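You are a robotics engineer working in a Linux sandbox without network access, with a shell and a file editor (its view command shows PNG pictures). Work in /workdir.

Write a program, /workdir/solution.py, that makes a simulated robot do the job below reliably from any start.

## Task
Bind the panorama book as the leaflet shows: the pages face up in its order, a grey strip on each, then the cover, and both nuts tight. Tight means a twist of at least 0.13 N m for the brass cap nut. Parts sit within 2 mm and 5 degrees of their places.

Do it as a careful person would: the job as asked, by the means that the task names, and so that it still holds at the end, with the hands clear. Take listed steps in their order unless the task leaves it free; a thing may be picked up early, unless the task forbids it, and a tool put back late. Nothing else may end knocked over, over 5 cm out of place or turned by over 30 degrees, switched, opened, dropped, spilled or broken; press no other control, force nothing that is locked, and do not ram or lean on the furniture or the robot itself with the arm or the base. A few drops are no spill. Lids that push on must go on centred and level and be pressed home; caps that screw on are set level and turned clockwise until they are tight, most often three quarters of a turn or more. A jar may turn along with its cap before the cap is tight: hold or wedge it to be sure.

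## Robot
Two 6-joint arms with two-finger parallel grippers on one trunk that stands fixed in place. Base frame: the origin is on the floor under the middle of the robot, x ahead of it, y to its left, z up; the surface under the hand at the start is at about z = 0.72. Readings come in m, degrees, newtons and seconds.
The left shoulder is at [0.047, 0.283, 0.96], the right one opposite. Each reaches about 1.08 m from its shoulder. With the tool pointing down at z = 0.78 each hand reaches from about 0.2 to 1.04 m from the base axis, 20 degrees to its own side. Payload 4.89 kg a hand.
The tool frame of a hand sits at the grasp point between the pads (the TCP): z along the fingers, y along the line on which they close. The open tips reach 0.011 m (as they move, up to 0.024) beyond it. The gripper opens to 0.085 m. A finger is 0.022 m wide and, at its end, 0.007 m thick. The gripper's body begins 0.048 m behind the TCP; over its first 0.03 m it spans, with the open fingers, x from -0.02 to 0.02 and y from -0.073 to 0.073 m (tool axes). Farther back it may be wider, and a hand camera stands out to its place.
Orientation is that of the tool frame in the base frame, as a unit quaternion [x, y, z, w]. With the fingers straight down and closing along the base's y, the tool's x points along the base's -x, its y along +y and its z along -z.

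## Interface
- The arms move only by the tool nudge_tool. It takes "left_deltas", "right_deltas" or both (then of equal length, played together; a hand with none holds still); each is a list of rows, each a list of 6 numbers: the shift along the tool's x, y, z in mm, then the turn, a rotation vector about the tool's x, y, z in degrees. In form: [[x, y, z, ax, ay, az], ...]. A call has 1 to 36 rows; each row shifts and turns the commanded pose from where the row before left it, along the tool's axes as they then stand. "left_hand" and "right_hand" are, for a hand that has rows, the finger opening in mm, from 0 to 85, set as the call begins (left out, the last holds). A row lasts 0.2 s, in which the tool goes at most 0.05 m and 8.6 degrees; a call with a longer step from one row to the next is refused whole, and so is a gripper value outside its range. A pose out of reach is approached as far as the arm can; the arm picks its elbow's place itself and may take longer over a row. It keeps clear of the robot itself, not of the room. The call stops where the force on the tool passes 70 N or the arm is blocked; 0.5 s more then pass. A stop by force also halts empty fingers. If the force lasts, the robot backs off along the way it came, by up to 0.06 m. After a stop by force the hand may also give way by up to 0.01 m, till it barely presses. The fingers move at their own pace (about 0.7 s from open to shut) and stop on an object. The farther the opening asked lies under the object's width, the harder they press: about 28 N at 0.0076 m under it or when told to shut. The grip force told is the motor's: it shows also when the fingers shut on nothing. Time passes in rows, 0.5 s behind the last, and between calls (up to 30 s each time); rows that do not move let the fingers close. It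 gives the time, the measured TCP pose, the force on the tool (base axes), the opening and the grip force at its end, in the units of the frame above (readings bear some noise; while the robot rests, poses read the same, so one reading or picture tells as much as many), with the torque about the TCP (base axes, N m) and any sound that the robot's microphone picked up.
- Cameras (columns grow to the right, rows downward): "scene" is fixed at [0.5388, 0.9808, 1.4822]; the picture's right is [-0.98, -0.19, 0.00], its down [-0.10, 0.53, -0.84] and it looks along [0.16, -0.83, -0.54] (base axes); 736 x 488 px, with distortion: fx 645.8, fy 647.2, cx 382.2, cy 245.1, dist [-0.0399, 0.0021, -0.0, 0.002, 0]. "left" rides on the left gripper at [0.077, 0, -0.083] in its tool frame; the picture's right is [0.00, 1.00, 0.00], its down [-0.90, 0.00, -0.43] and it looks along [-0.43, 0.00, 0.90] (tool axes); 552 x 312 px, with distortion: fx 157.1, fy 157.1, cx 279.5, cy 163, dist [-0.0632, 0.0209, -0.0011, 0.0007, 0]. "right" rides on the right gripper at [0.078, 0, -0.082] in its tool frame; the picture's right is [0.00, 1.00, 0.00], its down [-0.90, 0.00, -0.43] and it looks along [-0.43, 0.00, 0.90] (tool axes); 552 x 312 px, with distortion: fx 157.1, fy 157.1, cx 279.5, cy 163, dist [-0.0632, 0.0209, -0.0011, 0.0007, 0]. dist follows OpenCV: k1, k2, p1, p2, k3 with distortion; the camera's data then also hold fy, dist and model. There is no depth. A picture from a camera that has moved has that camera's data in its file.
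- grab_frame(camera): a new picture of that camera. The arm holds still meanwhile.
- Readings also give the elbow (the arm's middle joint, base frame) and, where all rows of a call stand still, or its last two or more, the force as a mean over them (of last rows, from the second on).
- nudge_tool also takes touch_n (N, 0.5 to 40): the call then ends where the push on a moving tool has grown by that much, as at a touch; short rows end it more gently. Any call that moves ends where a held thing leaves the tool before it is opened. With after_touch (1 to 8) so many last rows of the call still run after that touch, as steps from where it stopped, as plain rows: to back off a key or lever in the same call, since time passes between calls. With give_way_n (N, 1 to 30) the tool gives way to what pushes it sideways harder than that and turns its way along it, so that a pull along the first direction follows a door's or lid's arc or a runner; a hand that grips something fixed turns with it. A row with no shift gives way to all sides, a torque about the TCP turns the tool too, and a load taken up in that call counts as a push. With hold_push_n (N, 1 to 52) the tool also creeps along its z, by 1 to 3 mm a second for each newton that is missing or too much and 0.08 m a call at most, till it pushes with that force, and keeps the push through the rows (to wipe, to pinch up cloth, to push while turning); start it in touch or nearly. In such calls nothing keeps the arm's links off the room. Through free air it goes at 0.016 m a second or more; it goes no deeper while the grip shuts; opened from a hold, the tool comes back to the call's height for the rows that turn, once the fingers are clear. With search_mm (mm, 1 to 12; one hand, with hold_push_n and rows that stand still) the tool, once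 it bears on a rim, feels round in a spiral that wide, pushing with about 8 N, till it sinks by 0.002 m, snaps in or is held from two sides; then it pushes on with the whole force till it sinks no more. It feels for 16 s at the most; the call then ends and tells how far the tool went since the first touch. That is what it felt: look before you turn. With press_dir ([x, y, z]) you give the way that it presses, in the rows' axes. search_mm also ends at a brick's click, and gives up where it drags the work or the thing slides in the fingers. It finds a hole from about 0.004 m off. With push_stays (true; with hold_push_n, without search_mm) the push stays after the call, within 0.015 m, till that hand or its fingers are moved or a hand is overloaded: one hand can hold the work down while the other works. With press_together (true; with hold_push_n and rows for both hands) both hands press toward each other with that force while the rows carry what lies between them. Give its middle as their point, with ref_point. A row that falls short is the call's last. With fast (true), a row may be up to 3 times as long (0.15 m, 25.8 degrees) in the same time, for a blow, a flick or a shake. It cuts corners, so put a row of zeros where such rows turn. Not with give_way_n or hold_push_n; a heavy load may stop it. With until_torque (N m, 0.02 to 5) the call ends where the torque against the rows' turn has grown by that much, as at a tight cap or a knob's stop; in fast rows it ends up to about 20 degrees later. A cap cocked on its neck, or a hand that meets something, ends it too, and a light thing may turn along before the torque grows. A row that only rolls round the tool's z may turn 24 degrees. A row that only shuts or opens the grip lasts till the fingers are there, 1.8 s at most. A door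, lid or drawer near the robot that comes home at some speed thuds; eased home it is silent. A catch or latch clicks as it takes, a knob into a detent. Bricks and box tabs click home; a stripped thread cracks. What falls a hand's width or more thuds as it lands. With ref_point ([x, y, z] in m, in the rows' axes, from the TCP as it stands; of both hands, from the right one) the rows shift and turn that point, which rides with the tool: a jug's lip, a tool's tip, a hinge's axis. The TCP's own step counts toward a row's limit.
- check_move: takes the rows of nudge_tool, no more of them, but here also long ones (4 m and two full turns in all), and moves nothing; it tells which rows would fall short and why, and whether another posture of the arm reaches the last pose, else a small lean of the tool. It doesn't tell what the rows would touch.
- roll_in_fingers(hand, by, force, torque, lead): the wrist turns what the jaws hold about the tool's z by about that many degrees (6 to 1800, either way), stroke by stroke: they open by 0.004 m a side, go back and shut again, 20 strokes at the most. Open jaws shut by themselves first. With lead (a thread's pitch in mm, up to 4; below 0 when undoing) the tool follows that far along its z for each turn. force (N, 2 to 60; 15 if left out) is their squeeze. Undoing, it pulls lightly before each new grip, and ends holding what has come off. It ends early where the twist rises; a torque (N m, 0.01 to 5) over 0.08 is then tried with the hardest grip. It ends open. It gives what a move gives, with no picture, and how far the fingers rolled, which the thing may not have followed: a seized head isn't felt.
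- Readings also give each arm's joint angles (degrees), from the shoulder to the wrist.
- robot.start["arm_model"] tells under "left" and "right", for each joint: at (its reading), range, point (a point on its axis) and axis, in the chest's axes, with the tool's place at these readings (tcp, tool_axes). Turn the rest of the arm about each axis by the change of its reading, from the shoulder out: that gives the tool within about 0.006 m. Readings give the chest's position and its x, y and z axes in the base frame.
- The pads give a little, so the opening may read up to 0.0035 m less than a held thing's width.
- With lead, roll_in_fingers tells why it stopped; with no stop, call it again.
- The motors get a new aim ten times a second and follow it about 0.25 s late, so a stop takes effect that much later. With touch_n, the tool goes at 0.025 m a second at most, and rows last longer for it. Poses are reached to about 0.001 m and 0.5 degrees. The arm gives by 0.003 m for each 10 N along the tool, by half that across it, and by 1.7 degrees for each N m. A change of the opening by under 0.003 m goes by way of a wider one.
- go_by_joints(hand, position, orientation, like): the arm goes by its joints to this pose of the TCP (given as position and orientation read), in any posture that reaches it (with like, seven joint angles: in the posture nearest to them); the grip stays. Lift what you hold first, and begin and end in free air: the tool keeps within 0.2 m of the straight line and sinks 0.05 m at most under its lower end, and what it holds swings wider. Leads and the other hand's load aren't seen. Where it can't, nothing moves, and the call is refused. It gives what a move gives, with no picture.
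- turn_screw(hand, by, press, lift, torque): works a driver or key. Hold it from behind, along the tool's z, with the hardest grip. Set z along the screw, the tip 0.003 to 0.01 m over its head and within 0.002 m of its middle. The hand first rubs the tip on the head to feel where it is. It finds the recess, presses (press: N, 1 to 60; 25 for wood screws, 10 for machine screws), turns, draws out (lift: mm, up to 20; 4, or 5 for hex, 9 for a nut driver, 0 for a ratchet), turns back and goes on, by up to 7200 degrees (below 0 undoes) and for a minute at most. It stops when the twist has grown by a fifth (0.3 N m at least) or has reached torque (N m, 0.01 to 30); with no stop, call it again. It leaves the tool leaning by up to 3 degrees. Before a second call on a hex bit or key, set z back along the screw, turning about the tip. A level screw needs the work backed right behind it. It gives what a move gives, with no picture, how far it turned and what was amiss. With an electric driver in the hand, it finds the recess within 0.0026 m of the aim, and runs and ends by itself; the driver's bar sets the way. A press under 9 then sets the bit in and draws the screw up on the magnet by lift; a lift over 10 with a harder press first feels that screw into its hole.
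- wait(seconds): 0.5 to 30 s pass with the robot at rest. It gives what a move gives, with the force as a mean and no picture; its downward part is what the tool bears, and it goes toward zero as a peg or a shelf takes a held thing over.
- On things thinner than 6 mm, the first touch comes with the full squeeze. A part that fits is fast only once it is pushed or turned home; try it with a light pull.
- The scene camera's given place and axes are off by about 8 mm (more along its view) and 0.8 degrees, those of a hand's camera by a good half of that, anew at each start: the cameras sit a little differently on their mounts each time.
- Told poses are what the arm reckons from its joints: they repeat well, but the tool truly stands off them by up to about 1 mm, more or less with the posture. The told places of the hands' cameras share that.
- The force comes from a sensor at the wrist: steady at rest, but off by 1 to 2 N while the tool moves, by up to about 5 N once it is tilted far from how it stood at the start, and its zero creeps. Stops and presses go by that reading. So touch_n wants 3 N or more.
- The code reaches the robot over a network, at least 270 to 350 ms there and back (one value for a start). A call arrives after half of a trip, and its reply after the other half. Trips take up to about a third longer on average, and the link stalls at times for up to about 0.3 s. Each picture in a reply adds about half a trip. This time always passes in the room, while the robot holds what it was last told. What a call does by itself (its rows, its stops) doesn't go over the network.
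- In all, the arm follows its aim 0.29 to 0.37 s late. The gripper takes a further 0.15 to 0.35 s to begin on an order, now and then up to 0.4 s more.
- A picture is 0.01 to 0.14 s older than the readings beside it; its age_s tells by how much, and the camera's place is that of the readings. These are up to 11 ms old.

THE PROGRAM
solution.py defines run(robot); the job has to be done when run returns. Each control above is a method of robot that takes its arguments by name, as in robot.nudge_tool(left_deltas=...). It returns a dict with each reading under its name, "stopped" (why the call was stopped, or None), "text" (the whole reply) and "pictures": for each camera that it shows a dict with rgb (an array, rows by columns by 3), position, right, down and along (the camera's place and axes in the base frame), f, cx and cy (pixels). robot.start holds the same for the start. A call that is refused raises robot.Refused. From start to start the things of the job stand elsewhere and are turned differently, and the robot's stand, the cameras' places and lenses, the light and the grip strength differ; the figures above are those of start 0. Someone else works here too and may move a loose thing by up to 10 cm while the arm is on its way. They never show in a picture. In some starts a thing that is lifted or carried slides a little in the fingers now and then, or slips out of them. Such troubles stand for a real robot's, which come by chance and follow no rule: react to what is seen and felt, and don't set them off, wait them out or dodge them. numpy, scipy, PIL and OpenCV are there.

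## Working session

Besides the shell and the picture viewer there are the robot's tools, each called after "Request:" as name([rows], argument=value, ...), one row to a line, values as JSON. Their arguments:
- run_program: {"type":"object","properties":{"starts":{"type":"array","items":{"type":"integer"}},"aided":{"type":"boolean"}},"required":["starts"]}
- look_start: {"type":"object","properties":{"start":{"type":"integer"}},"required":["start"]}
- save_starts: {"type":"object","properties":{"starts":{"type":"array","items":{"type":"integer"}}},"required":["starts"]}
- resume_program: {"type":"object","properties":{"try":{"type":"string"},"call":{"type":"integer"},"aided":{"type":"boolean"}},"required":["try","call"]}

Start 0 reads:
t: 0.0
left_position: [0.6791, 0.225, 1.0318]
left_orientation: [0.001, 1.0, 0.0, 0.0]
left_wrist_force: [0.0, 0.0, 0.0]
left_ft_torque: [0.0, 0.0, 0.0]
left_gripper_width: 0.0851
left_grip_force: 0.1
left_joint angles: [5.5, 20.9, 0.0, 81.3, 102.2, 90.0, 5.5]
left_elbow: [0.2111, 0.398, 1.3572]
right_position: [0.6204, -0.29, 1.0065]
right_orientation: [0.0, 1.0, 0.0, 0.0]
right_wrist_force: [0.0, 0.0, 0.0]
right_ft_torque: [0.0, 0.0, 0.0]
right_gripper_width: 0.0851
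right_grip_force: 0.0
right_joint angles: [-0.4, 12.1, 0.0, 96.8, 108.9, 90.0, -0.4]
right_elbow: [0.1489, -0.414, 1.376]
chest position: [-0.0002, -0.0, 0.9598]
chest axes: [[1.0, -0.0004, 0.0], [0.0004, 1.0, 0.0], [0.0, 0.0, 1.0]]
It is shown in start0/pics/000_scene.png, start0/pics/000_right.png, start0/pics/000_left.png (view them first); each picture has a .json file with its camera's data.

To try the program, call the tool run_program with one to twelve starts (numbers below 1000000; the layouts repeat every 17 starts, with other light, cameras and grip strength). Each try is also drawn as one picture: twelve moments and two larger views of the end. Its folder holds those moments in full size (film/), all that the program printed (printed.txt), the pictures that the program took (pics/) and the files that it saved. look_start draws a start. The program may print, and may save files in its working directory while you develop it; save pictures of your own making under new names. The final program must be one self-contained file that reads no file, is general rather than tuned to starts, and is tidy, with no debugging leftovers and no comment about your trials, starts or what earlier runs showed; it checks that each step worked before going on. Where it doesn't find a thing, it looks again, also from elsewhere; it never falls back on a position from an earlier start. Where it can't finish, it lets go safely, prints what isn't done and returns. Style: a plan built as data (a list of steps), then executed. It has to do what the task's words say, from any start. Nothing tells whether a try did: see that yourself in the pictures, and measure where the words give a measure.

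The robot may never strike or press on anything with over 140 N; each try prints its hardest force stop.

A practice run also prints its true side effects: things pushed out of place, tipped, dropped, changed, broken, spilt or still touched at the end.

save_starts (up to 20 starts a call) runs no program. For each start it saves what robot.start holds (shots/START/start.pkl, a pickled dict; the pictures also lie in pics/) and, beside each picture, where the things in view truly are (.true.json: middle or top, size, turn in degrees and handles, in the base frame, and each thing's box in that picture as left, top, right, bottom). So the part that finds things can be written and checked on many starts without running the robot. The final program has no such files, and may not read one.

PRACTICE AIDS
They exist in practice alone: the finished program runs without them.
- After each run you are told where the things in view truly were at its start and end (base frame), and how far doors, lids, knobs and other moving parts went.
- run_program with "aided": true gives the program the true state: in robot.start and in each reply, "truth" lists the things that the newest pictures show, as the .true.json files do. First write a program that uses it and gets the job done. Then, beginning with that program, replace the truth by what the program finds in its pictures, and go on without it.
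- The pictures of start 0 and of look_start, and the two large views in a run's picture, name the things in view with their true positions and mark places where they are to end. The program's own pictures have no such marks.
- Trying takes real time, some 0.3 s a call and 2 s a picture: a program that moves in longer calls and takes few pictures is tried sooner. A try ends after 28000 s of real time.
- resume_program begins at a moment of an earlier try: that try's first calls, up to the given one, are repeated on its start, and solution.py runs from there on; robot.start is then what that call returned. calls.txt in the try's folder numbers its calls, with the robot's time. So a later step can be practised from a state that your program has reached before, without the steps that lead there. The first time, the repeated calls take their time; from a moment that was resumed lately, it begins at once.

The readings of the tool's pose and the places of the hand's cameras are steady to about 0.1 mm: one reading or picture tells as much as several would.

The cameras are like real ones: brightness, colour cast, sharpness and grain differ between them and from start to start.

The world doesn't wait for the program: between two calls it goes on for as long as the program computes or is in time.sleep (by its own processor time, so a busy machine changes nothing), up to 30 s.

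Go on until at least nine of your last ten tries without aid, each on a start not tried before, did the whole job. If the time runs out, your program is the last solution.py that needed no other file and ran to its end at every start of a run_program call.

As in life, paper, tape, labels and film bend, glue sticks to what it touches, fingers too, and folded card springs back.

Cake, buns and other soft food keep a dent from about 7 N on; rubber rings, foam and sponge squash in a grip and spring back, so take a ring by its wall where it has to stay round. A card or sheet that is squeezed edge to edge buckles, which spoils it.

```bash
cd /workdir; ls -laR . | head -50; cat start0/pics/*.json; nproc; free -g; python3 -V; pip list 2>/dev/null
```

```text
.:
total 16
drwxr-xr-x  4 agent agent 4096 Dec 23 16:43 .
drwxr-xr-x 22 root  root  4096 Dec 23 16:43 ..
drwxr-xr-x  2 agent agent 4096 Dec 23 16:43 pics
drwxr-xr-x  3 agent agent 4096 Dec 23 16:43 start0

./pics:
total 8
drwxr-xr-x 2 agent agent 4096 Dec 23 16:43 .
drwxr-xr-x 4 agent agent 4096 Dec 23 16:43 ..

./start0:
total 12
drwxr-xr-x 3 agent agent 4096 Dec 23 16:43 .
drwxr-xr-x 4 agent agent 4096 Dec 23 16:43 ..
drwxr-xr-x 2 agent agent 4096 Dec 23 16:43 pics

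./start0/pics:
total 1092
drwxr-xr-x 2 agent agent   4096 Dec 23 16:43 .
drwxr-xr-x 3 agent agent   4096 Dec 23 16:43 ..
-rw-r--r-- 1 agent agent    274 Jan  1  1970 000_left.json
-rw-r--r-- 1 agent agent 293386 Jan  1  1970 000_left.png
-rw-r--r-- 1 agent agent    274 Jan  1  1970 000_right.json
-rw-r--r-- 1 agent agent 245123 Jan  1  1970 000_right.png
-rw-r--r-- 1 agent agent    272 Jan  1  1970 000_scene.json
-rw-r--r-- 1 agent agent 554046 Jan  1  1970 000_scene.png
{"position": [0.6027, 0.2255, 1.1153], "right": [0.0009, 1.0, 0.0009], "down": [0.9041, -0.0011, 0.4272], "along": [0.4272, 0.0004, -0.9041], "f": 157.1, "cx": 279.5, "cy": 163.0, "fy": 157.1, "dist": [-0.0632, 0.0209, -0.0011, 0.0007, 0], "model": "radial", "age_s": 0.088}{"position": [0.5421, -0.2909, 1.0896], "right": [0.0008, 1.0, 0.0005], "down": [0.9039, -0.001, 0.4277], "along": [0.4277, 0.0002, -0.9039], "f": 157.1, "cx": 279.5, "cy": 163.0, "fy": 157.1, "dist": [-0.0632, 0.0209, -0.0011, 0.0007, 0], "model": "radial", "age_s": 0.077}{"position": [0.5388, 0.9808, 1.4822], "right": [-0.982, -0.1891, 0.0], "down": [-0.1025, 0.5323, -0.8403], "along": [0.1589, -0.8252, -0.5421], "f": 645.8, "cx": 382.2, "cy": 245.1, "fy": 647.2, "dist": [-0.0399, 0.0021, -0.0, 0.002, 0], "model": "radial", "age_s": 0.08}2
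               total        used        free      shared  buff/cache   available
Mem:               3           0           3           0           0           3
Swap:              0           0           0
Python 3.13.15
```

View /workdir/start0/pics/000_scene.png

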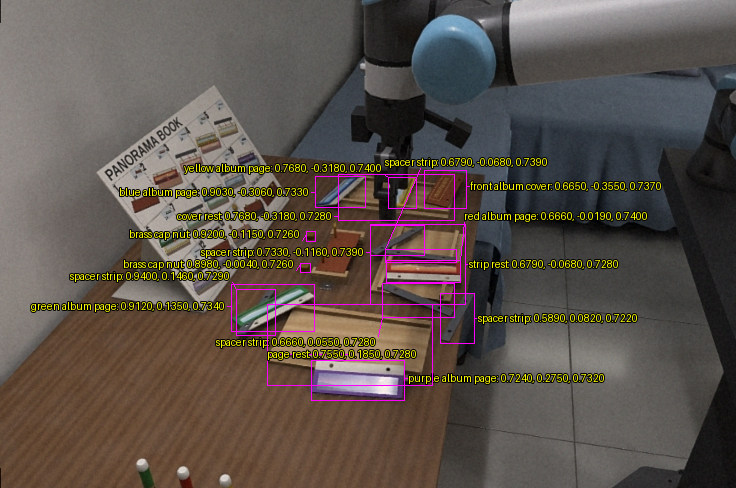

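View /workdir/start0/pics/000_right.png

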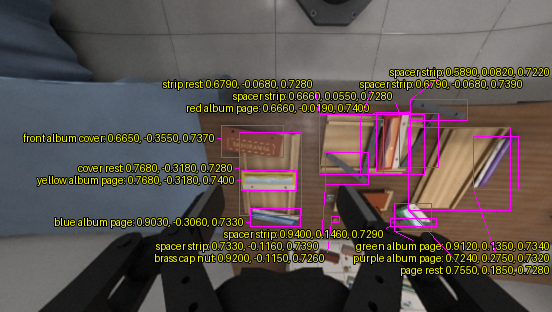

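View /workdir/start0/pics/000_left.png

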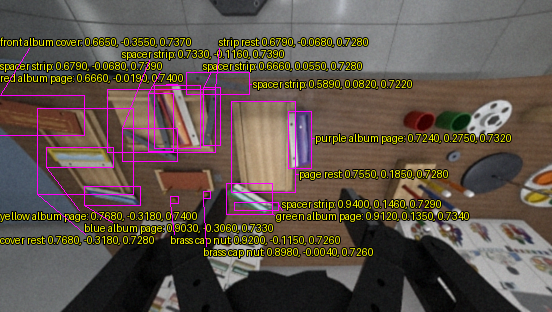

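Request:
save_starts(starts=[0,1,2,3,4,5,6,7,8,9,10,11,12,13,14,15,16])

```text
shots/0: start.pkl, pics/000_scene.true.json, pics/000_right.true.json, pics/000_left.true.json
shots/1: start.pkl, pics/000_scene.true.json, pics/000_right.true.json, pics/000_left.true.json
shots/2: start.pkl, pics/000_scene.true.json, pics/000_right.true.json, pics/000_left.true.json
shots/3: start.pkl, pics/000_scene.true.json, pics/000_right.true.json, pics/000_left.true.json
shots/4: start.pkl, pics/000_scene.true.json, pics/000_right.true.json, pics/000_left.true.json
shots/5: start.pkl, pics/000_scene.true.json, pics/000_right.true.json, pics/000_left.true.json
shots/6: start.pkl, pics/000_scene.true.json, pics/000_right.true.json, pics/000_left.true.json
shots/7: start.pkl, pics/000_scene.true.json, pics/000_right.true.json, pics/000_left.true.json
shots/8: start.pkl, pics/000_scene.true.json, pics/000_right.true.json, pics/000_left.true.json
shots/9: start.pkl, pics/000_scene.true.json, pics/000_right.true.json, pics/000_left.true.json
shots/10: start.pkl, pics/000_scene.true.json, pics/000_right.true.json, pics/000_left.true.json
shots/11: start.pkl, pics/000_scene.true.json, pics/000_right.true.json, pics/000_left.true.json
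shots/12: start.pkl, pics/000_scene.true.json, pics/000_right.true.json, pics/000_left.true.json
shots/13: start.pkl, pics/000_scene.true.json, pics/000_right.true.json, pics/000_left.true.json
shots/14: start.pkl, pics/000_scene.true.json, pics/000_right.true.json, pics/000_left.true.json
shots/15: start.pkl, pics/000_scene.true.json, pics/000_right.true.json, pics/000_left.true.json
shots/16: start.pkl, pics/000_scene.true.json, pics/000_right.true.json, pics/000_left.true.json
```

Request:
look_start(start=1)

```text
t: 0.0
left_position: [0.6975, 0.3356, 1.0448]
left_orientation: [0.001, 1.0, 0.0, 0.0]
left_wrist_force: [0.0, 0.0, 0.0]
left_ft_torque: [0.0, 0.0, 0.0]
left_gripper_width: 0.0853
left_grip_force: 0.0
left_joint angles: [-4.5, 19.7, 0.0, 81.0, 100.8, 90.0, -4.6]
left_elbow: [0.2038, 0.4239, 1.3599]
right_position: [0.627, -0.3367, 0.997]
right_orientation: [0.0, 1.0, 0.0, 0.0]
right_wrist_force: [0.0, 0.0, 0.0]
right_ft_torque: [0.0, 0.0, 0.0]
right_gripper_width: 0.0853
right_grip_force: 0.1
right_joint angles: [-5.1, 12.3, 0.0, 98.1, 110.3, 90.0, -5.1]
right_elbow: [0.1502, -0.4211, 1.375]
chest position: [-0.0001, -0.0001, 0.9598]
chest axes: [[1.0, -0.0004, 0.0], [0.0004, 1.0, 0.0], [0.0, 0.0, 1.0]]
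pictures: runs/002_start1/pics/000_scene.png, runs/002_start1/pics/000_right.png, runs/002_start1/pics/000_left.png
```

```bash
cd /workdir; ls -R shots/0 runs; cat shots/0/pics/000_scene.true.json; python3 -c "
import pickle
d=pickle.load(open('shots/0/start.pkl','rb'))
for k,v in d.items():
    if k=='pictures':
        for c,p in v.items(): print(c,{a:(b.shape if a=='rgb' else b) for a,b in p.items()})
    else: print(k,v)
"; python3 -c "
import cv2,scipy,numpy,PIL; print(cv2.__version__,scipy.__version__,numpy.__version__,PIL.__version__)
import matplotlib"
```

```text
runs:
002_start1

runs/002_start1:
pics

runs/002_start1/pics:
000_left.json
000_left.png
000_right.json
000_right.png
000_scene.json
000_scene.png

shots/0:
pics
start.pkl

shots/0/pics:
000_left.json
000_left.png
000_left.true.json
000_right.json
000_right.png
000_right.true.json
000_scene.json
000_scene.png
000_scene.true.json
{"time_s": 0.0, "things": [{"name": "red album page", "centre": [0.666, -0.019, 0.74], "size": [0.14, 0.056, 0.006], "yaw": 8.0, "tilt": 0, "foot_top_z": [0.737, 0.742], "box": [386, 260, 460, 282]}, {"name": "spacer strip", "centre": [0.666, 0.055, 0.728], "size": [0.14, 0.016, 0.004], "yaw": -18.0, "tilt": 12, "foot_top_z": [0.72, 0.736], "box": [382, 283, 454, 317]}, {"name": "yellow album page", "centre": [0.768, -0.318, 0.74], "size": [0.14, 0.056, 0.006], "yaw": -91.0, "tilt": 0, "foot_top_z": [0.737, 0.742], "box": [388, 177, 416, 208]}, {"name": "spacer strip", "centre": [0.94, 0.146, 0.729], "size": [0.14, 0.016, 0.004], "yaw": -92.0, "tilt": 13, "foot_top_z": [0.72, 0.738], "box": [236, 289, 275, 335]}, {"name": "green album page", "centre": [0.912, 0.135, 0.734], "size": [0.14, 0.056, 0.006], "yaw": 49.0, "tilt": 13, "foot_top_z": [0.72, 0.747], "box": [231, 284,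 314, 331]}, {"name": "spacer strip", "centre": [0.679, -0.068, 0.739], "size": [0.14, 0.016, 0.004], "yaw": -1.0, "tilt": 0, "foot_top_z": [0.737, 0.74], "box": [385, 249, 456, 262]}, {"name": "blue album page", "centre": [0.903, -0.306, 0.733], "size": [0.14, 0.056, 0.006], "yaw": 75.0, "tilt": 20, "foot_top_z": [0.72, 0.746], "box": [315, 176, 365, 207]}, {"name": "spacer strip", "centre": [0.589, 0.082, 0.722], "size": [0.14, 0.016, 0.004], "yaw": 78.0, "tilt": 0, "foot_top_z": [0.72, 0.723], "box": [440, 293, 474, 343]}, {"name": "purple album page", "centre": [0.724, 0.275, 0.732], "size": [0.14, 0.056, 0.006], "yaw": -174.0, "tilt": 20, "foot_top_z": [0.72, 0.744], "box": [311, 360, 404, 400]}, {"name": "spacer strip", "centre": [0.733, -0.116, 0.739], "size": [0.14, 0.016, 0.004], "yaw": -124.0, "tilt": 0, "foot_top_z": [0.737, 0.741], "box": [370, 225, 424, 255]}, {"name": "front album cover", "centre": [0.665, -0.355, 0.737], "size": [0.14, 0.056, 0.004], "yaw": 79.0, "tilt": 6, "foot_top_z": [0.728, 0.747], "box": [424, 170, 466, 208]}, {"name": "brass cap nut", "centre": [0.92, -0.115, 0.726], "size": [0.018, 0.018, 0.012], "yaw": -41.0, "tilt": 0, "foot_top_z": [0.72, 0.731], "box": [306, 231, 315, 241]}, {"name": "brass cap nut", "centre": [0.898, -0.004, 0.726], "size": [0.018, 0.018, 0.012], "yaw": 76.0, "tilt": 0, "foot_top_z": [0.72, 0.731], "box": [300, 263, 310, 272]}, {"name": "page rest", "centre": [0.755, 0.185, 0.728], "size": [0.15, 0.25, 0.017], "yaw": -90.0, "tilt": 0, "foot_top_z": [0.72, 0.737], "box": [267, 304, 432, 385]}, {"name": "cover rest", "centre": [0.768, -0.318, 0.728], "size": [0.15, 0.25, 0.017], "yaw": -91.0, "tilt": 0, "foot_top_z": [0.72, 0.737], "box": [338, 174, 454, 220]}, {"name": "strip rest", "centre": [0.679, -0.068, 0.728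], "size": [0.15, 0.23, 0.017], "yaw": -1.0, "tilt": 0, "foot_top_z": [0.72, 0.737], "box": [370, 224, 465, 304]}]}stopped None
text t: 0.0
left_position: [0.6791, 0.225, 1.0318]
left_orientation: [0.001, 1.0, 0.0, 0.0]
left_wrist_force: [0.0, 0.0, 0.0]
left_ft_torque: [0.0, 0.0, 0.0]
left_gripper_width: 0.0851
left_grip_force: 0.1
left_joint angles: [5.5, 20.9, 0.0, 81.3, 102.2, 90.0, 5.5]
left_elbow: [0.2111, 0.398, 1.3572]
right_position: [0.6204, -0.29, 1.0065]
right_orientation: [0.0, 1.0, 0.0, 0.0]
right_wrist_force: [0.0, 0.0, 0.0]
right_ft_torque: [0.0, 0.0, 0.0]
right_gripper_width: 0.0851
right_grip_force: 0.0
right_joint angles: [-0.4, 12.1, 0.0, 96.8, 108.9, 90.0, -0.4]
right_elbow: [0.1489, -0.414, 1.376]
chest position: [-0.0002, -0.0, 0.9598]
chest axes: [[1.0, -0.0004, 0.0], [0.0004, 1.0, 0.0], [0.0, 0.0, 1.0]]
t 0.0
left_position [0.6791, 0.225, 1.0318]
left_orientation [0.001, 1.0, 0.0, 0.0]
left_wrist_force [0.0, 0.0, 0.0]
left_ft_torque [0.0, 0.0, 0.0]
left_gripper_width 0.0851
left_grip_force 0.1
left_joint angles [5.5, 20.9, 0.0, 81.3, 102.2, 90.0, 5.5]
left_elbow [0.2111, 0.398, 1.3572]
right_position [0.6204, -0.29, 1.0065]
right_orientation [0.0, 1.0, 0.0, 0.0]
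right_wrist_force [0.0, 0.0, 0.0]
right_ft_torque [0.0, 0.0, 0.0]
right_gripper_width 0.0851
right_grip_force 0.0
right_joint angles [-0.4, 12.1, 0.0, 96.8, 108.9, 90.0, -0.4]
right_elbow [0.1489, -0.414, 1.376]
chest position [-0.0002, -0.0, 0.9598]
chest axes [[1.0, -0.0004, 0.0], [0.0004, 1.0, 0.0], [0.0, 0.0, 1.0]]
scene {'position': array([0.5388, 0.9808, 1.4822]), 'right': array([-0.982 , -0.1891,  0.    ]), 'down': array([-0.1025,  0.5323, -0.8403]), 'along': array([ 0.1589, -0.8252, -0.5421]), 'f': 645.8, 'cx': 382.2, 'cy': 245.1, 'fy': 647.2, 'dist': array([-0.0399,  0.0021, -0.    ,  0.002 ,  0.    ]), 'model': 'radial', 'age_s': 0.08, 'rgb': (488, 736, 3)}
right {'position': array([ 0.5421, -0.2909,  1.0896]), 'right': array([8.e-04, 1.e+00, 5.e-04]), 'down': array([ 0.9039, -0.001 ,  0.4277]), 'along': array([ 4.277e-01,  2.000e-04, -9.039e-01]), 'f': 157.1, 'cx': 279.5, 'cy': 163.0, 'fy': 157.1, 'dist': array([-0.0632,  0.0209, -0.0011,  0.0007,  0.    ]), 'model': 'radial', 'age_s': 0.077, 'rgb': (312, 552, 3)}
left {'position': array([0.6027, 0.2255, 1.1153]), 'right': array([9.e-04, 1.e+00, 9.e-04]), 'down': array([ 0.9041, -0.0011,  0.4272]), 'along': array([ 4.272e-01,  4.000e-04, -9.041e-01]), 'f': 157.1, 'cx': 279.5, 'cy': 163.0, 'fy': 157.1, 'dist': array([-0.0632,  0.0209, -0.0011,  0.0007,  0.    ]), 'model': 'radial', 'age_s': 0.088, 'rgb': (312, 552, 3)}
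arm_model {'left': {'at': [5.52, 20.94, 0.0, 81.28, 102.18, 90.0, 5.49], 'range': [[-170.0, 170.0], [-95.0, 112.0], [0.0, 0.0], [2.0, 164.0], [-66.0, 273.0], [-170.0, 170.0], [-175.0, 175.0]], 'point': [[0.06, 0.42, 0.0], [0.0467, 0.2826, 0.0], [0.0467, 0.2826, 0.0], [0.2105, 0.3984, 0.3969], [0.5918, 0.3615, 0.3139], [0.5796, 0.2351, 0.3139], [0.6791, 0.2255, 0.2138]], 'axis': [[0.0, 0.0, -1.0], [0.0963, 0.9954, 0.0], [0.0, 0.0, 0.0], [0.0963, 0.9954, 0.0], [-0.0963, -0.9954, 0.0], [0.9954, -0.0963, -0.0008], [0.0008, -0.0001, 1.0]], 'slides': [False, False, False, False, False, False, False], 'tcp': [0.679, 0.2255, 0.0718], 'tool_axes': [[-1.0, 0.0006, 0.0008], [0.0006, 1.0, 0.0001], [-0.0008, 0.0001, -1.0]]}, 'right': {'at': [-0.38, 12.08, 0.0, 96.84, 108.91, 90.0, -0.36], 'range': [[-170.0, 170.0], [-95.0, 112.0], [0.0, 0.0], [2.0, 164.0], [-66.0, 273.0], [-170.0, 170.0], [-175.0, 175.0]], 'point': [[0.06, -0.42, 0.0], [0.0609, -0.282, 0.0], [0.0609, -0.282, 0.0], [0.149, -0.4136, 0.4156], [0.5198, -0.4161, 0.2885], [0.5206, -0.2891, 0.2885], [0.6206, -0.2897, 0.1885]], 'axis': [[0.0, 0.0, 1.0], [0.0066, 1.0, 0.0], [0.0, 0.0, 0.0], [0.0066, 1.0, 0.0], [-0.0066, -1.0, 0.0], [-1.0, 0.0066, 0.0001], [-0.0001, 0.0, -1.0]], 'slides': [False, False, False, False, False, False, False], 'tcp': [0.6206, -0.2897, 0.0465], 'tool_axes': [[-1.0, 0.0004, 0.0001], [0.0004, 1.0, 0.0], [-0.0001, 0.0, -1.0]]}}
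4.12.0 1.16.1 2.3.5 12.3.0Traceback (most recent call last):
  File "<string>", line 3, in <module>
    import matplotlib
ModuleNotFoundError: No module named 'matplotlib'
```

View /workdir/shots/0/pics/000_scene.png

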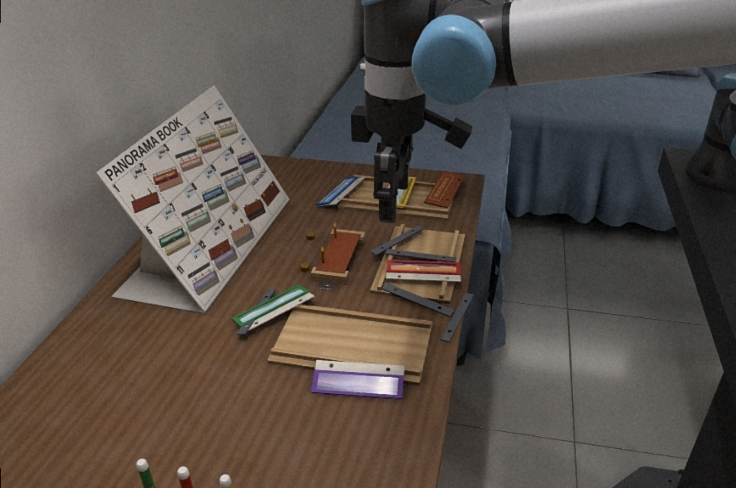

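View /workdir/runs/002_start1/pics/000_scene.png

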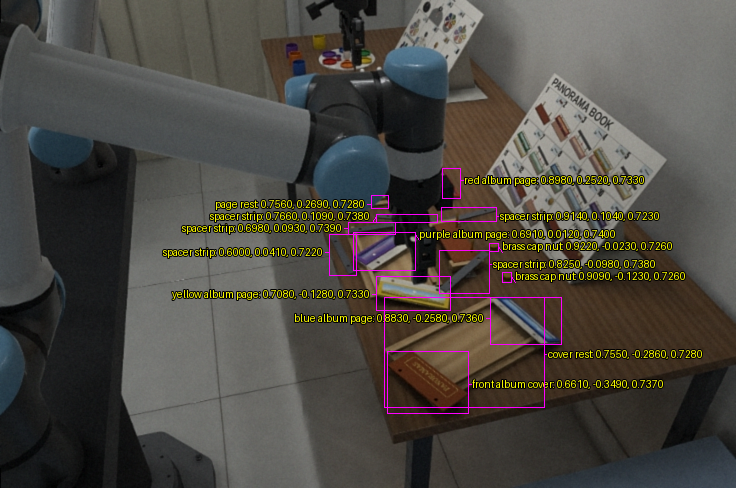

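```bash
cd /workdir; mkdir -p v; python3 -c "
import cv2,numpy as np
for k in range(3):
    ims=[cv2.imread(f'shots/{i}/pics/000_scene.png') for i in range(k*6,min(17,k*6+6))]
    print([i.shape for i in ims])
    ims=[cv2.resize(i,(736,488)) for i in ims]
    while len(ims)<6: ims.append(np.zeros_like(ims[0]))
    cv2.imwrite(f'v/sc{k}.png',np.vstack([np.hstack(ims[j:j+2]) for j in (0,2,4)]))
im=cv2.imread('shots/0/pics/000_scene.png')
cv2.imwrite('v/a.png',cv2.resize(im[80:320,90:300],None,fx=5,fy=5,interpolation=cv2.INTER_CUBIC))
cv2.imwrite('v/b.png',cv2.resize(im[160:410,220:490],None,fx=5,fy=5,interpolation=cv2.INTER_CUBIC))
"
python3 -c "
import json
for i in range(17):
    T={}
    for c in ('scene','left','right'):
        for t in json.load(open(f'shots/{i}/pics/000_{c}.true.json'))['things']:
            T[(t['name'],tuple(t['centre']))]=t
    print('---',i)
    for k in sorted(T):
        t=T[k]; print('  ',t['name'],t['centre'],t['yaw'],t['tilt'],t['foot_top_z'],[ (a,b) for a,b in t.items() if a not in ('name','centre','yaw','tilt','foot_top_z','box','size')])
"
```

```text
[(488, 736, 3), (488, 736, 3), (488, 736, 3), (488, 736, 3), (488, 736, 3), (488, 736, 3)]
[(488, 736, 3), (488, 736, 3), (488, 736, 3), (488, 736, 3), (488, 736, 3), (488, 736, 3)]
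[(488, 736, 3), (488, 736, 3), (488, 736, 3), (488, 736, 3), (488, 736, 3)]
--- 0
   blue album page [0.903, -0.306, 0.733] 75.0 20 [0.72, 0.746] []
   brass cap nut [0.898, -0.004, 0.726] 76.0 0 [0.72, 0.731] []
   brass cap nut [0.92, -0.115, 0.726] -41.0 0 [0.72, 0.731] []
   cover rest [0.768, -0.318, 0.728] -91.0 0 [0.72, 0.737] []
   front album cover [0.665, -0.355, 0.737] 79.0 6 [0.728, 0.747] []
   green album page [0.912, 0.135, 0.734] 49.0 13 [0.72, 0.747] []
   page rest [0.755, 0.185, 0.728] -90.0 0 [0.72, 0.737] []
   purple album page [0.724, 0.275, 0.732] -174.0 20 [0.72, 0.744] []
   red album page [0.666, -0.019, 0.74] 8.0 0 [0.737, 0.742] []
   spacer strip [0.589, 0.082, 0.722] 78.0 0 [0.72, 0.723] []
   spacer strip [0.666, 0.055, 0.728] -18.0 12 [0.72, 0.736] []
   spacer strip [0.679, -0.068, 0.739] -1.0 0 [0.737, 0.74] []
   spacer strip [0.733, -0.116, 0.739] -124.0 0 [0.737, 0.741] []
   spacer strip [0.94, 0.146, 0.729] -92.0 13 [0.72, 0.738] []
   strip rest [0.679, -0.068, 0.728] -1.0 0 [0.72, 0.737] []
   yellow album page [0.768, -0.318, 0.74] -91.0 0 [0.737, 0.742] []
--- 1
   blue album page [0.883, -0.258, 0.736] 107.0 27 [0.72, 0.753] []
   brass cap nut [0.909, -0.123, 0.726] -69.0 0 [0.72, 0.731] []
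   brass cap nut [0.922, -0.023, 0.726] -61.0 0 [0.72, 0.731] []
   cover rest [0.755, -0.286, 0.728] -71.0 0 [0.72, 0.737] []
   front album cover [0.661, -0.349, 0.737] 114.0 5 [0.728, 0.745] []
   green album page [0.712, 0.302, 0.738] -68.0 5 [0.728, 0.747] []
   page rest [0.756, 0.269, 0.728] -93.0 0 [0.72, 0.737] []
   purple album page [0.691, 0.012, 0.74] -150.0 0 [0.737, 0.742] []
   red album page [0.898, 0.252, 0.733] 88.0 21 [0.72, 0.745] []
   spacer strip [0.6, 0.041, 0.722] 95.0 0 [0.72, 0.723] []
   spacer strip [0.698, 0.093, 0.739] 0.0 0 [0.737, 0.74] []
   spacer strip [0.766, 0.109, 0.738] 172.0 11 [0.723, 0.752] []
   spacer strip [0.825, -0.098, 0.738] 31.0 14 [0.726, 0.749] []
   spacer strip [0.914, 0.104, 0.723] 10.0 1 [0.72, 0.727] []
   yellow album page [0.708, -0.128, 0.733] -24.0 8 [0.72, 0.746] []
   yellow felt pen [0.8, 0.626, 0.795] -90.0 0 [0.728, 0.863] []
--- 2
   blue album page [0.884, -0.307, 0.74] 76.0 0 [0.737, 0.742] []
   brass cap nut [0.861, 0.132, 0.726] -73.0 0 [0.72, 0.731] []
   brass cap nut [0.935, 0.108, 0.726] 54.0 0 [0.72, 0.731] []
   cover rest [0.771, -0.287, 0.728] -108.0 0 [0.72, 0.737] []
   front album cover [0.697, -0.283, 0.735] 176.0 7 [0.728, 0.742] []
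   green album page [0.661, 0.27, 0.74] -96.0 0 [0.737, 0.742] []
   page rest [0.748, 0.261, 0.728] -96.0 0 [0.72, 0.737] []
   purple album page [0.748, 0.261, 0.74] -96.0 0 [0.737, 0.742] []
   red album page [0.877, 0.312, 0.74] 2.0 13 [0.72, 0.759] []
   spacer strip [0.685, -0.084, 0.739] -8.0 0 [0.737, 0.741] []
   spacer strip [0.691, 0.008, 0.739] -3.0 0 [0.737, 0.74] []
   spacer strip [0.694, 0.055, 0.739] -3.0 0 [0.737, 0.74] []
   spacer strip [0.907, 0.163, 0.722] 94.0 0 [0.72, 0.723] []
   spacer strip [0.917, -0.016, 0.722] 76.0 0 [0.72, 0.723] []
   strip rest [0.688, -0.039, 0.728] -3.0 0 [0.72, 0.737] []
   yellow album page [0.677, -0.109, 0.742] -23.0 4 [0.736, 0.748] []
--- 3
   blue album page [0.917, -0.083, 0.723] -91.0 0 [0.72, 0.725] []
   brass cap nut [0.816, -0.101, 0.726] 12.0 0 [0.72, 0.731] []
   brass cap nut [0.899, 0.04, 0.726] -138.0 0 [0.72, 0.731] []
   cover rest [0.755, -0.235, 0.728] -90.0 0 [0.72, 0.737] []
   front album cover [0.827, -0.331, 0.734] -96.0 9 [0.72, 0.747] []
   green album page [0.662, 0.146, 0.74] -89.0 0 [0.737, 0.742] []
   page rest [0.755, 0.235, 0.728] -90.0 0 [0.72, 0.737] []
   purple album page [0.745, 0.274, 0.738] -85.0 6 [0.728, 0.749] []
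   red album page [0.866, 0.179, 0.74] 56.0 0 [0.737, 0.743] []
   spacer strip [0.6, -0.04, 0.722] 89.0 0 [0.72, 0.723] []
   spacer strip [0.605, 0.142, 0.722] 84.0 0 [0.72, 0.723] []
   spacer strip [0.628, -0.165, 0.731] -117.0 43 [0.72, 0.743] []
   spacer strip [0.656, 0.003, 0.735] -100.0 16 [0.728, 0.742] []
   spacer strip [0.7, 0.122, 0.731] 171.0 8 [0.72, 0.743] []
   strip rest [0.698, 0.0, 0.728] 0.0 0 [0.72, 0.737] []
   yellow album page [0.714, -0.049, 0.736] -118.0 5 [0.728, 0.744] []
--- 4
   blue album page [0.681, 0.026, 0.74] -28.0 0 [0.737, 0.742] []
   brass cap nut [0.637, 0.225, 0.726] -50.0 0 [0.72, 0.731] []
   brass cap nut [0.946, -0.156, 0.726] -81.0 0 [0.72, 0.731] []
   cover rest [0.733, -0.293, 0.728] -93.0 0 [0.72, 0.737] []
   front album cover [0.696, -0.282, 0.735] 148.0 5 [0.728, 0.742] []
   green album page [0.707, 0.179, 0.74] -87.0 0 [0.737, 0.742] []
   page rest [0.795, 0.183, 0.728] -87.0 0 [0.72, 0.737] []
   purple album page [0.785, 0.239, 0.74] 87.0 0 [0.737, 0.743] []
   red album page [0.912, 0.216, 0.737] -133.0 12 [0.728, 0.745] []
   spacer strip [0.694, -0.152, 0.739] 172.0 0 [0.737, 0.74] []
   spacer strip [0.698, -0.05, 0.739] 0.0 0 [0.737, 0.74] []
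   spacer strip [0.723, -0.137, 0.736] 170.0 5 [0.728, 0.744] []
   spacer strip [0.727, -0.188, 0.722] 7.0 0 [0.72, 0.723] []
   spacer strip [0.76, 0.081, 0.722] 176.0 180 [0.72, 0.723] []
   yellow album page [0.88, -0.297, 0.732] 38.0 8 [0.72, 0.744] []
   yellow felt pen [0.8, 0.576, 0.795] -90.0 0 [0.728, 0.863] []
--- 5
   blue album page [0.95, -0.356, 0.735] -127.0 10 [0.72, 0.75] []
   brass cap nut [0.866, -0.072, 0.726] -148.0 0 [0.72, 0.731] []
   brass cap nut [0.939, -0.27, 0.726] 51.0 0 [0.72, 0.731] []
   cover rest [0.805, -0.435, 0.728] -90.0 0 [0.72, 0.737] []
   front album cover [0.717, -0.435, 0.739] -90.0 0 [0.737, 0.741] []
   green album page [0.703, -0.057, 0.74] -61.0 0 [0.737, 0.742] []
   page rest [0.805, 0.035, 0.728] -90.0 0 [0.72, 0.737] []
   purple album page [0.805, 0.035, 0.74] -90.0 0 [0.737, 0.742] []
   red album page [0.915, 0.092, 0.74] 109.0 0 [0.737, 0.743] []
   spacer strip [0.645, -0.148, 0.726] -122.0 17 [0.711, 0.741] []
   spacer strip [0.663, -0.222, 0.722] 89.0 0 [0.72, 0.723] []
   spacer strip [0.769, -0.252, 0.736] 15.0 5 [0.728, 0.744] []
   spacer strip [0.797, -0.159, 0.735] 90.0 44 [0.728, 0.742] []
   spacer strip [1.007, -0.069, 0.722] 80.0 0 [0.72, 0.723] []
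   strip rest [0.748, -0.2, 0.728] 0.0 0 [0.72, 0.737] []
   yellow album page [0.805, -0.435, 0.74] -90.0 0 [0.737, 0.742] []
--- 6
   blue album page [0.809, -0.332, 0.739] -90.0 7 [0.728, 0.75] []
   brass cap nut [0.902, -0.003, 0.726] 28.0 0 [0.72, 0.731] []
   brass cap nut [0.933, 0.053, 0.726] -52.0 0 [0.72, 0.731] []
   cover rest [0.733, -0.282, 0.728] -91.0 0 [0.72, 0.737] []
   front album cover [0.623, -0.264, 0.739] -65.0 0 [0.737, 0.741] []
   green album page [0.693, 0.272, 0.735] 180.0 20 [0.72, 0.749] []
   page rest [0.737, 0.199, 0.728] -85.0 0 [0.72, 0.737] []
   purple album page [0.66, 0.029, 0.739] 176.0 6 [0.728, 0.749] []
   red album page [0.867, 0.28, 0.734] -92.0 25 [0.72, 0.749] []
   spacer strip [0.621, -0.1, 0.722] 91.0 0 [0.72, 0.723] []
   spacer strip [0.66, 0.144, 0.738] -140.0 10 [0.728, 0.747] []
   spacer strip [0.705, -0.147, 0.739] 1.0 0 [0.737, 0.74] []
   spacer strip [0.781, -0.056, 0.728] 91.0 59 [0.72, 0.736] []
   spacer strip [0.867, 0.111, 0.726] -14.0 8 [0.72, 0.732] []
   strip rest [0.704, -0.053, 0.728] 1.0 0 [0.72, 0.737] []
   yellow album page [0.733, -0.282, 0.74] -91.0 0 [0.737, 0.742] []
--- 7
   blue album page [0.907, -0.31, 0.736] -13.0 11 [0.72, 0.751] []
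   brass cap nut [0.899, 0.04, 0.726] 149.0 0 [0.72, 0.731] []
   brass cap nut [0.952, 0.123, 0.726] 119.0 0 [0.72, 0.731] []
   cover rest [0.761, -0.246, 0.728] -89.0 0 [0.72, 0.737] []
   front album cover [0.631, -0.246, 0.736] -87.0 27 [0.72, 0.751] []
   green album page [0.67, 0.24, 0.74] -90.0 0 [0.737, 0.742] []
   page rest [0.758, 0.24, 0.728] -90.0 0 [0.72, 0.737] []
   purple album page [0.81, 0.163, 0.738] -89.0 8 [0.726, 0.75] []
   red album page [0.925, 0.17, 0.723] 62.0 0 [0.72, 0.725] []
   spacer strip [0.59, 0.211, 0.722] -91.0 0 [0.72, 0.723] []
   spacer strip [0.655, 0.097, 0.736] -36.0 6 [0.728, 0.745] []
   spacer strip [0.713, -0.121, 0.73] 1.0 16 [0.72, 0.74] []
   spacer strip [0.714, 0.026, 0.736] 47.0 6 [0.728, 0.743] []
   spacer strip [0.932, -0.132, 0.722] -108.0 0 [0.72, 0.723] []
   yellow album page [0.717, -0.084, 0.74] -14.0 15 [0.728, 0.752] []
   yellow felt pen [0.8, 0.626, 0.795] -90.0 0 [0.728, 0.863] []
--- 8
   blue album page [0.863, -0.263, 0.74] 116.0 0 [0.737, 0.743] []
   brass cap nut [0.985, 0.002, 0.726] 15.0 0 [0.72, 0.731] []
   brass cap nut [0.992, -0.072, 0.726] 90.0 0 [0.72, 0.731] []
   cover rest [0.777, -0.334, 0.728] -81.0 0 [0.72, 0.737] []
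   front album cover [0.681, -0.298, 0.739] 93.0 7 [0.728, 0.749] []
   green album page [0.911, 0.148, 0.723] -90.0 0 [0.72, 0.725] []
   page rest [0.751, 0.193, 0.728] -88.0 0 [0.72, 0.737] []
   purple album page [0.698, -0.07, 0.742] -32.0 2 [0.737, 0.748] []
   red album page [0.707, 0.144, 0.742] -7.0 16 [0.728, 0.755] []
   spacer strip [0.667, 0.149, 0.735] 167.0 16 [0.726, 0.744] []
   spacer strip [0.682, 0.016, 0.736] -8.0 5 [0.728, 0.744] []
   spacer strip [0.711, -0.096, 0.739] 3.0 0 [0.737, 0.74] []
   spacer strip [0.817, 0.264, 0.737] -120.0 14 [0.72, 0.754] []
   spacer strip [0.913, -0.06, 0.722] -99.0 0 [0.72, 0.723] []
   strip rest [0.708, -0.049, 0.728] 3.0 0 [0.72, 0.737] []
   yellow album page [0.777, -0.334, 0.74] -81.0 0 [0.737, 0.742] []
--- 9
   blue album page [0.661, -0.051, 0.738] -2.0 6 [0.728, 0.748] []
   brass cap nut [0.915, -0.047, 0.726] 151.0 0 [0.72, 0.731] []
   brass cap nut [0.961, 0.021, 0.726] 70.0 0 [0.72, 0.731] []
   cover rest [0.757, -0.285, 0.728] -99.0 0 [0.72, 0.737] []
   front album cover [0.67, -0.271, 0.739] -99.0 0 [0.737, 0.741] []
   green album page [0.673, 0.156, 0.737] -94.0 5 [0.728, 0.747] []
   page rest [0.755, 0.185, 0.728] -90.0 0 [0.72, 0.737] []
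   purple album page [0.759, 0.14, 0.739] -80.0 6 [0.728, 0.749] []
   red album page [0.928, 0.201, 0.723] -85.0 0 [0.72, 0.725] []
   spacer strip [0.698, -0.003, 0.739] 0.0 0 [0.737, 0.74] []
   spacer strip [0.853, -0.212, 0.733] 24.0 14 [0.72, 0.745] []
   spacer strip [0.862, 0.113, 0.737] 81.0 10 [0.723, 0.751] []
   spacer strip [0.871, -0.326, 0.73] 152.0 0 [0.728, 0.731] []
   spacer strip [0.942, -0.159, 0.722] -104.0 0 [0.72, 0.723] []
   strip rest [0.698, -0.05, 0.728] 0.0 0 [0.72, 0.737] []
   yellow album page [0.87, -0.364, 0.74] -151.0 0 [0.737, 0.743] []
--- 10
   blue album page [0.797, -0.278, 0.738] 34.0 9 [0.728, 0.748] []
   brass cap nut [0.801, -0.147, 0.726] -162.0 0 [0.72, 0.731] []
   brass cap nut [0.942, -0.083, 0.726] 110.0 0 [0.72, 0.731] []
   cover rest [0.757, -0.302, 0.728] -91.0 0 [0.72, 0.737] []
   front album cover [0.647, -0.297, 0.739] 90.0 0 [0.737, 0.741] []
   green album page [0.651, 0.031, 0.739] 133.0 7 [0.728, 0.75] []
   page rest [0.726, 0.202, 0.728] -93.0 0 [0.72, 0.737] []
   purple album page [0.668, 0.223, 0.737] -137.0 5 [0.728, 0.745] []
   red album page [0.94, 0.088, 0.723] 78.0 0 [0.72, 0.725] []
   spacer strip [0.652, -0.099, 0.738] -162.0 7 [0.728, 0.748] []
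   spacer strip [0.685, -0.114, 0.735] 26.0 5 [0.728, 0.743] []
   spacer strip [0.698, -0.05, 0.739] 0.0 0 [0.737, 0.74] []
   spacer strip [0.752, -0.237, 0.741] -48.0 10 [0.729, 0.753] []
   spacer strip [0.802, 0.194, 0.739] 46.0 0 [0.737, 0.74] []
   strip rest [0.698, -0.05, 0.728] 0.0 0 [0.72, 0.737] []
   yellow album page [0.942, -0.256, 0.723] -76.0 0 [0.72, 0.725] []
--- 11
   blue album page [0.941, -0.25, 0.723] -72.0 0 [0.72, 0.725] []
   brass cap nut [0.803, 0.062, 0.726] 170.0 0 [0.72, 0.731] []
   brass cap nut [0.805, -0.179, 0.726] 121.0 0 [0.72, 0.731] []
   cover rest [0.729, -0.307, 0.728] -85.0 0 [0.72, 0.737] []
   front album cover [0.628, -0.379, 0.739] 98.0 14 [0.72, 0.758] []
   green album page [0.728, -0.023, 0.739] 95.0 1 [0.736, 0.743] []
   page rest [0.734, 0.203, 0.728] -81.0 0 [0.72, 0.737] []
   purple album page [0.765, 0.217, 0.74] -100.0 0 [0.737, 0.742] []
   red album page [0.944, 0.204, 0.725] -1.0 2 [0.72, 0.731] []
   spacer strip [0.624, 0.128, 0.739] 71.0 0 [0.737, 0.74] []
   spacer strip [0.677, -0.174, 0.722] -5.0 0 [0.72, 0.723] []
   spacer strip [0.704, -0.081, 0.739] -1.0 0 [0.737, 0.741] []
   spacer strip [0.935, 0.134, 0.722] -122.0 0 [0.72, 0.724] []
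   spacer strip [0.962, 0.043, 0.722] 91.0 0 [0.72, 0.723] []
   strip rest [0.692, -0.051, 0.728] -5.0 0 [0.72, 0.737] []
   yellow album page [0.779, -0.26, 0.739] -128.0 6 [0.728, 0.749] []
--- 12
   blue album page [0.875, -0.254, 0.739] -39.0 15 [0.72, 0.759] []
   brass cap nut [0.92, -0.228, 0.726] -171.0 0 [0.72, 0.731] []
   brass cap nut [0.93, 0.018, 0.726] 10.0 0 [0.72, 0.731] []
   cover rest [0.746, -0.302, 0.728] -92.0 0 [0.72, 0.737] []
   front album cover [0.65, -0.24, 0.739] -76.0 0 [0.737, 0.741] []
   green album page [0.664, 0.076, 0.74] -106.0 0 [0.737, 0.742] []
   page rest [0.76, 0.168, 0.728] -92.0 0 [0.72, 0.737] []
   purple album page [0.692, 0.266, 0.734] 58.0 9 [0.72, 0.749] []
   red album page [0.915, 0.129, 0.727] 97.0 9 [0.72, 0.735] []
   spacer strip [0.6, -0.211, 0.722] -81.0 0 [0.72, 0.723] []
   spacer strip [0.607, 0.134, 0.722] 73.0 0 [0.72, 0.723] []
   spacer strip [0.727, -0.087, 0.737] 176.0 6 [0.728, 0.745] []
   spacer strip [0.728, -0.193, 0.735] 135.0 5 [0.728, 0.741] []
   spacer strip [0.928, -0.058, 0.728] -88.0 5 [0.72, 0.735] []
   strip rest [0.696, -0.065, 0.728] -2.0 0 [0.72, 0.737] []
   yellow album page [0.677, -0.367, 0.737] -2.0 32 [0.72, 0.754] []
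--- 13
   blue album page [0.871, -0.244, 0.732] -95.0 19 [0.72, 0.745] []
   brass cap nut [0.941, -0.113, 0.726] 12.0 0 [0.72, 0.731] []
   brass cap nut [0.995, 0.124, 0.726] 89.0 0 [0.72, 0.731] []
   cover rest [0.748, -0.339, 0.728] -72.0 0 [0.72, 0.737] []
   front album cover [0.656, -0.319, 0.737] 21.0 14 [0.728, 0.747] []
   green album page [0.872, 0.093, 0.737] -18.0 5 [0.729, 0.744] []
   page rest [0.755, 0.185, 0.728] -90.0 0 [0.72, 0.737] []
   purple album page [0.698, 0.214, 0.737] -149.0 6 [0.728, 0.746] []
   red album page [0.68, -0.016, 0.742] 60.0 6 [0.735, 0.749] []
   spacer strip [0.631, -0.062, 0.738] 33.0 7 [0.728, 0.748] []
   spacer strip [0.64, 0.024, 0.737] 167.0 6 [0.728, 0.746] []
   spacer strip [0.679, -0.12, 0.739] 3.0 0 [0.737, 0.74] []
   spacer strip [0.718, -0.445, 0.73] -137.0 13 [0.716, 0.743] []
   spacer strip [0.92, 0.004, 0.728] 106.0 5 [0.72, 0.737] []
   strip rest [0.678, -0.073, 0.728] 2.0 0 [0.72, 0.737] []
   yellow album page [0.697, -0.165, 0.74] -169.0 0 [0.737, 0.742] []
--- 14
   blue album page [0.882, -0.259, 0.732] 113.0 12 [0.72, 0.745] []
   brass cap nut [0.83, -0.13, 0.726] -20.0 0 [0.72, 0.731] []
   brass cap nut [0.851, 0.033, 0.726] 172.0 0 [0.72, 0.731] []
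   cover rest [0.716, -0.261, 0.728] -90.0 0 [0.72, 0.737] []
   front album cover [0.628, -0.261, 0.739] -90.0 0 [0.737, 0.741] []
   green album page [0.696, 0.043, 0.739] 71.0 9 [0.728, 0.749] []
   page rest [0.705, 0.235, 0.728] -90.0 0 [0.72, 0.737] []
   purple album page [0.873, 0.169, 0.723] 85.0 0 [0.72, 0.725] []
   red album page [0.736, 0.235, 0.734] 176.0 8 [0.728, 0.741] []
   spacer strip [0.549, 0.218, 0.722] 90.0 0 [0.72, 0.723] []
   spacer strip [0.6, -0.129, 0.728] 57.0 6 [0.72, 0.737] []
   spacer strip [0.628, 0.19, 0.738] -144.0 8 [0.728, 0.747] []
   spacer strip [0.674, 0.278, 0.736] -162.0 13 [0.728, 0.745] []
   spacer strip [0.695, -0.126, 0.727] 169.0 14 [0.72, 0.734] []
   strip rest [0.648, 0.0, 0.728] 0.0 0 [0.72, 0.737] []
   yellow album page [0.716, -0.261, 0.74] -90.0 0 [0.737, 0.742] []
--- 15
   blue album page [0.866, -0.252, 0.739] 59.0 25 [0.72, 0.759] []
   brass cap nut [0.887, 0.082, 0.726] 25.0 0 [0.72, 0.731] []
   brass cap nut [0.953, -0.221, 0.726] 81.0 0 [0.72, 0.731] []
   cover rest [0.741, -0.294, 0.728] -93.0 0 [0.72, 0.737] []
   front album cover [0.653, -0.29, 0.739] -93.0 0 [0.737, 0.741] []
   green album page [0.934, 0.063, 0.723] -103.0 1 [0.72, 0.727] []
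   page rest [0.75, 0.211, 0.728] -89.0 0 [0.72, 0.737] []
   purple album page [0.649, 0.196, 0.74] 90.0 0 [0.737, 0.742] []
   red album page [0.698, -0.014, 0.74] -158.0 0 [0.737, 0.742] []
   spacer strip [0.678, 0.084, 0.722] 173.0 0 [0.72, 0.723] []
   spacer strip [0.679, -0.153, 0.739] -13.0 0 [0.737, 0.74] []
   spacer strip [0.697, -0.093, 0.739] -3.0 0 [0.737, 0.74] []
   spacer strip [0.844, 0.175, 0.737] -95.0 6 [0.728, 0.746] []
   spacer strip [0.924, -0.032, 0.723] 99.0 1 [0.72, 0.725] []
   strip rest [0.7, -0.046, 0.728] -3.0 0 [0.72, 0.737] []
   yellow album page [0.741, -0.294, 0.74] -93.0 0 [0.737, 0.742] []
--- 16
   blue album page [0.886, -0.323, 0.731] -160.0 18 [0.72, 0.743] []
   brass cap nut [0.936, -0.248, 0.726] -42.0 0 [0.72, 0.731] []
   brass cap nut [0.966, -0.003, 0.726] 115.0 0 [0.72, 0.731] []
   cover rest [0.755, -0.235, 0.728] -90.0 0 [0.72, 0.737] []
   front album cover [0.93, -0.156, 0.722] 86.0 0 [0.72, 0.724] []
   green album page [0.75, 0.286, 0.737] 62.0 5 [0.728, 0.746] []
   page rest [0.792, 0.296, 0.728] -106.0 0 [0.72, 0.737] []
   purple album page [0.719, 0.071, 0.74] -160.0 0 [0.737, 0.742] []
   red album page [0.901, 0.32, 0.74] 49.0 7 [0.728, 0.751] []
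   spacer strip [0.606, 0.157, 0.722] -92.0 0 [0.72, 0.723] []
   spacer strip [0.67, -0.167, 0.738] -122.0 7 [0.728, 0.748] []
   spacer strip [0.698, 0.0, 0.739] 0.0 0 [0.737, 0.74] []
   spacer strip [0.848, -0.155, 0.736] 105.0 7 [0.726, 0.747] []
   spacer strip [0.951, 0.055, 0.722] -118.0 0 [0.72, 0.723] []
   strip rest [0.698, 0.0, 0.728] 0.0 0 [0.72, 0.737] []
   yellow album page [0.677, -0.159, 0.741] 92.0 7 [0.73, 0.753] []
```

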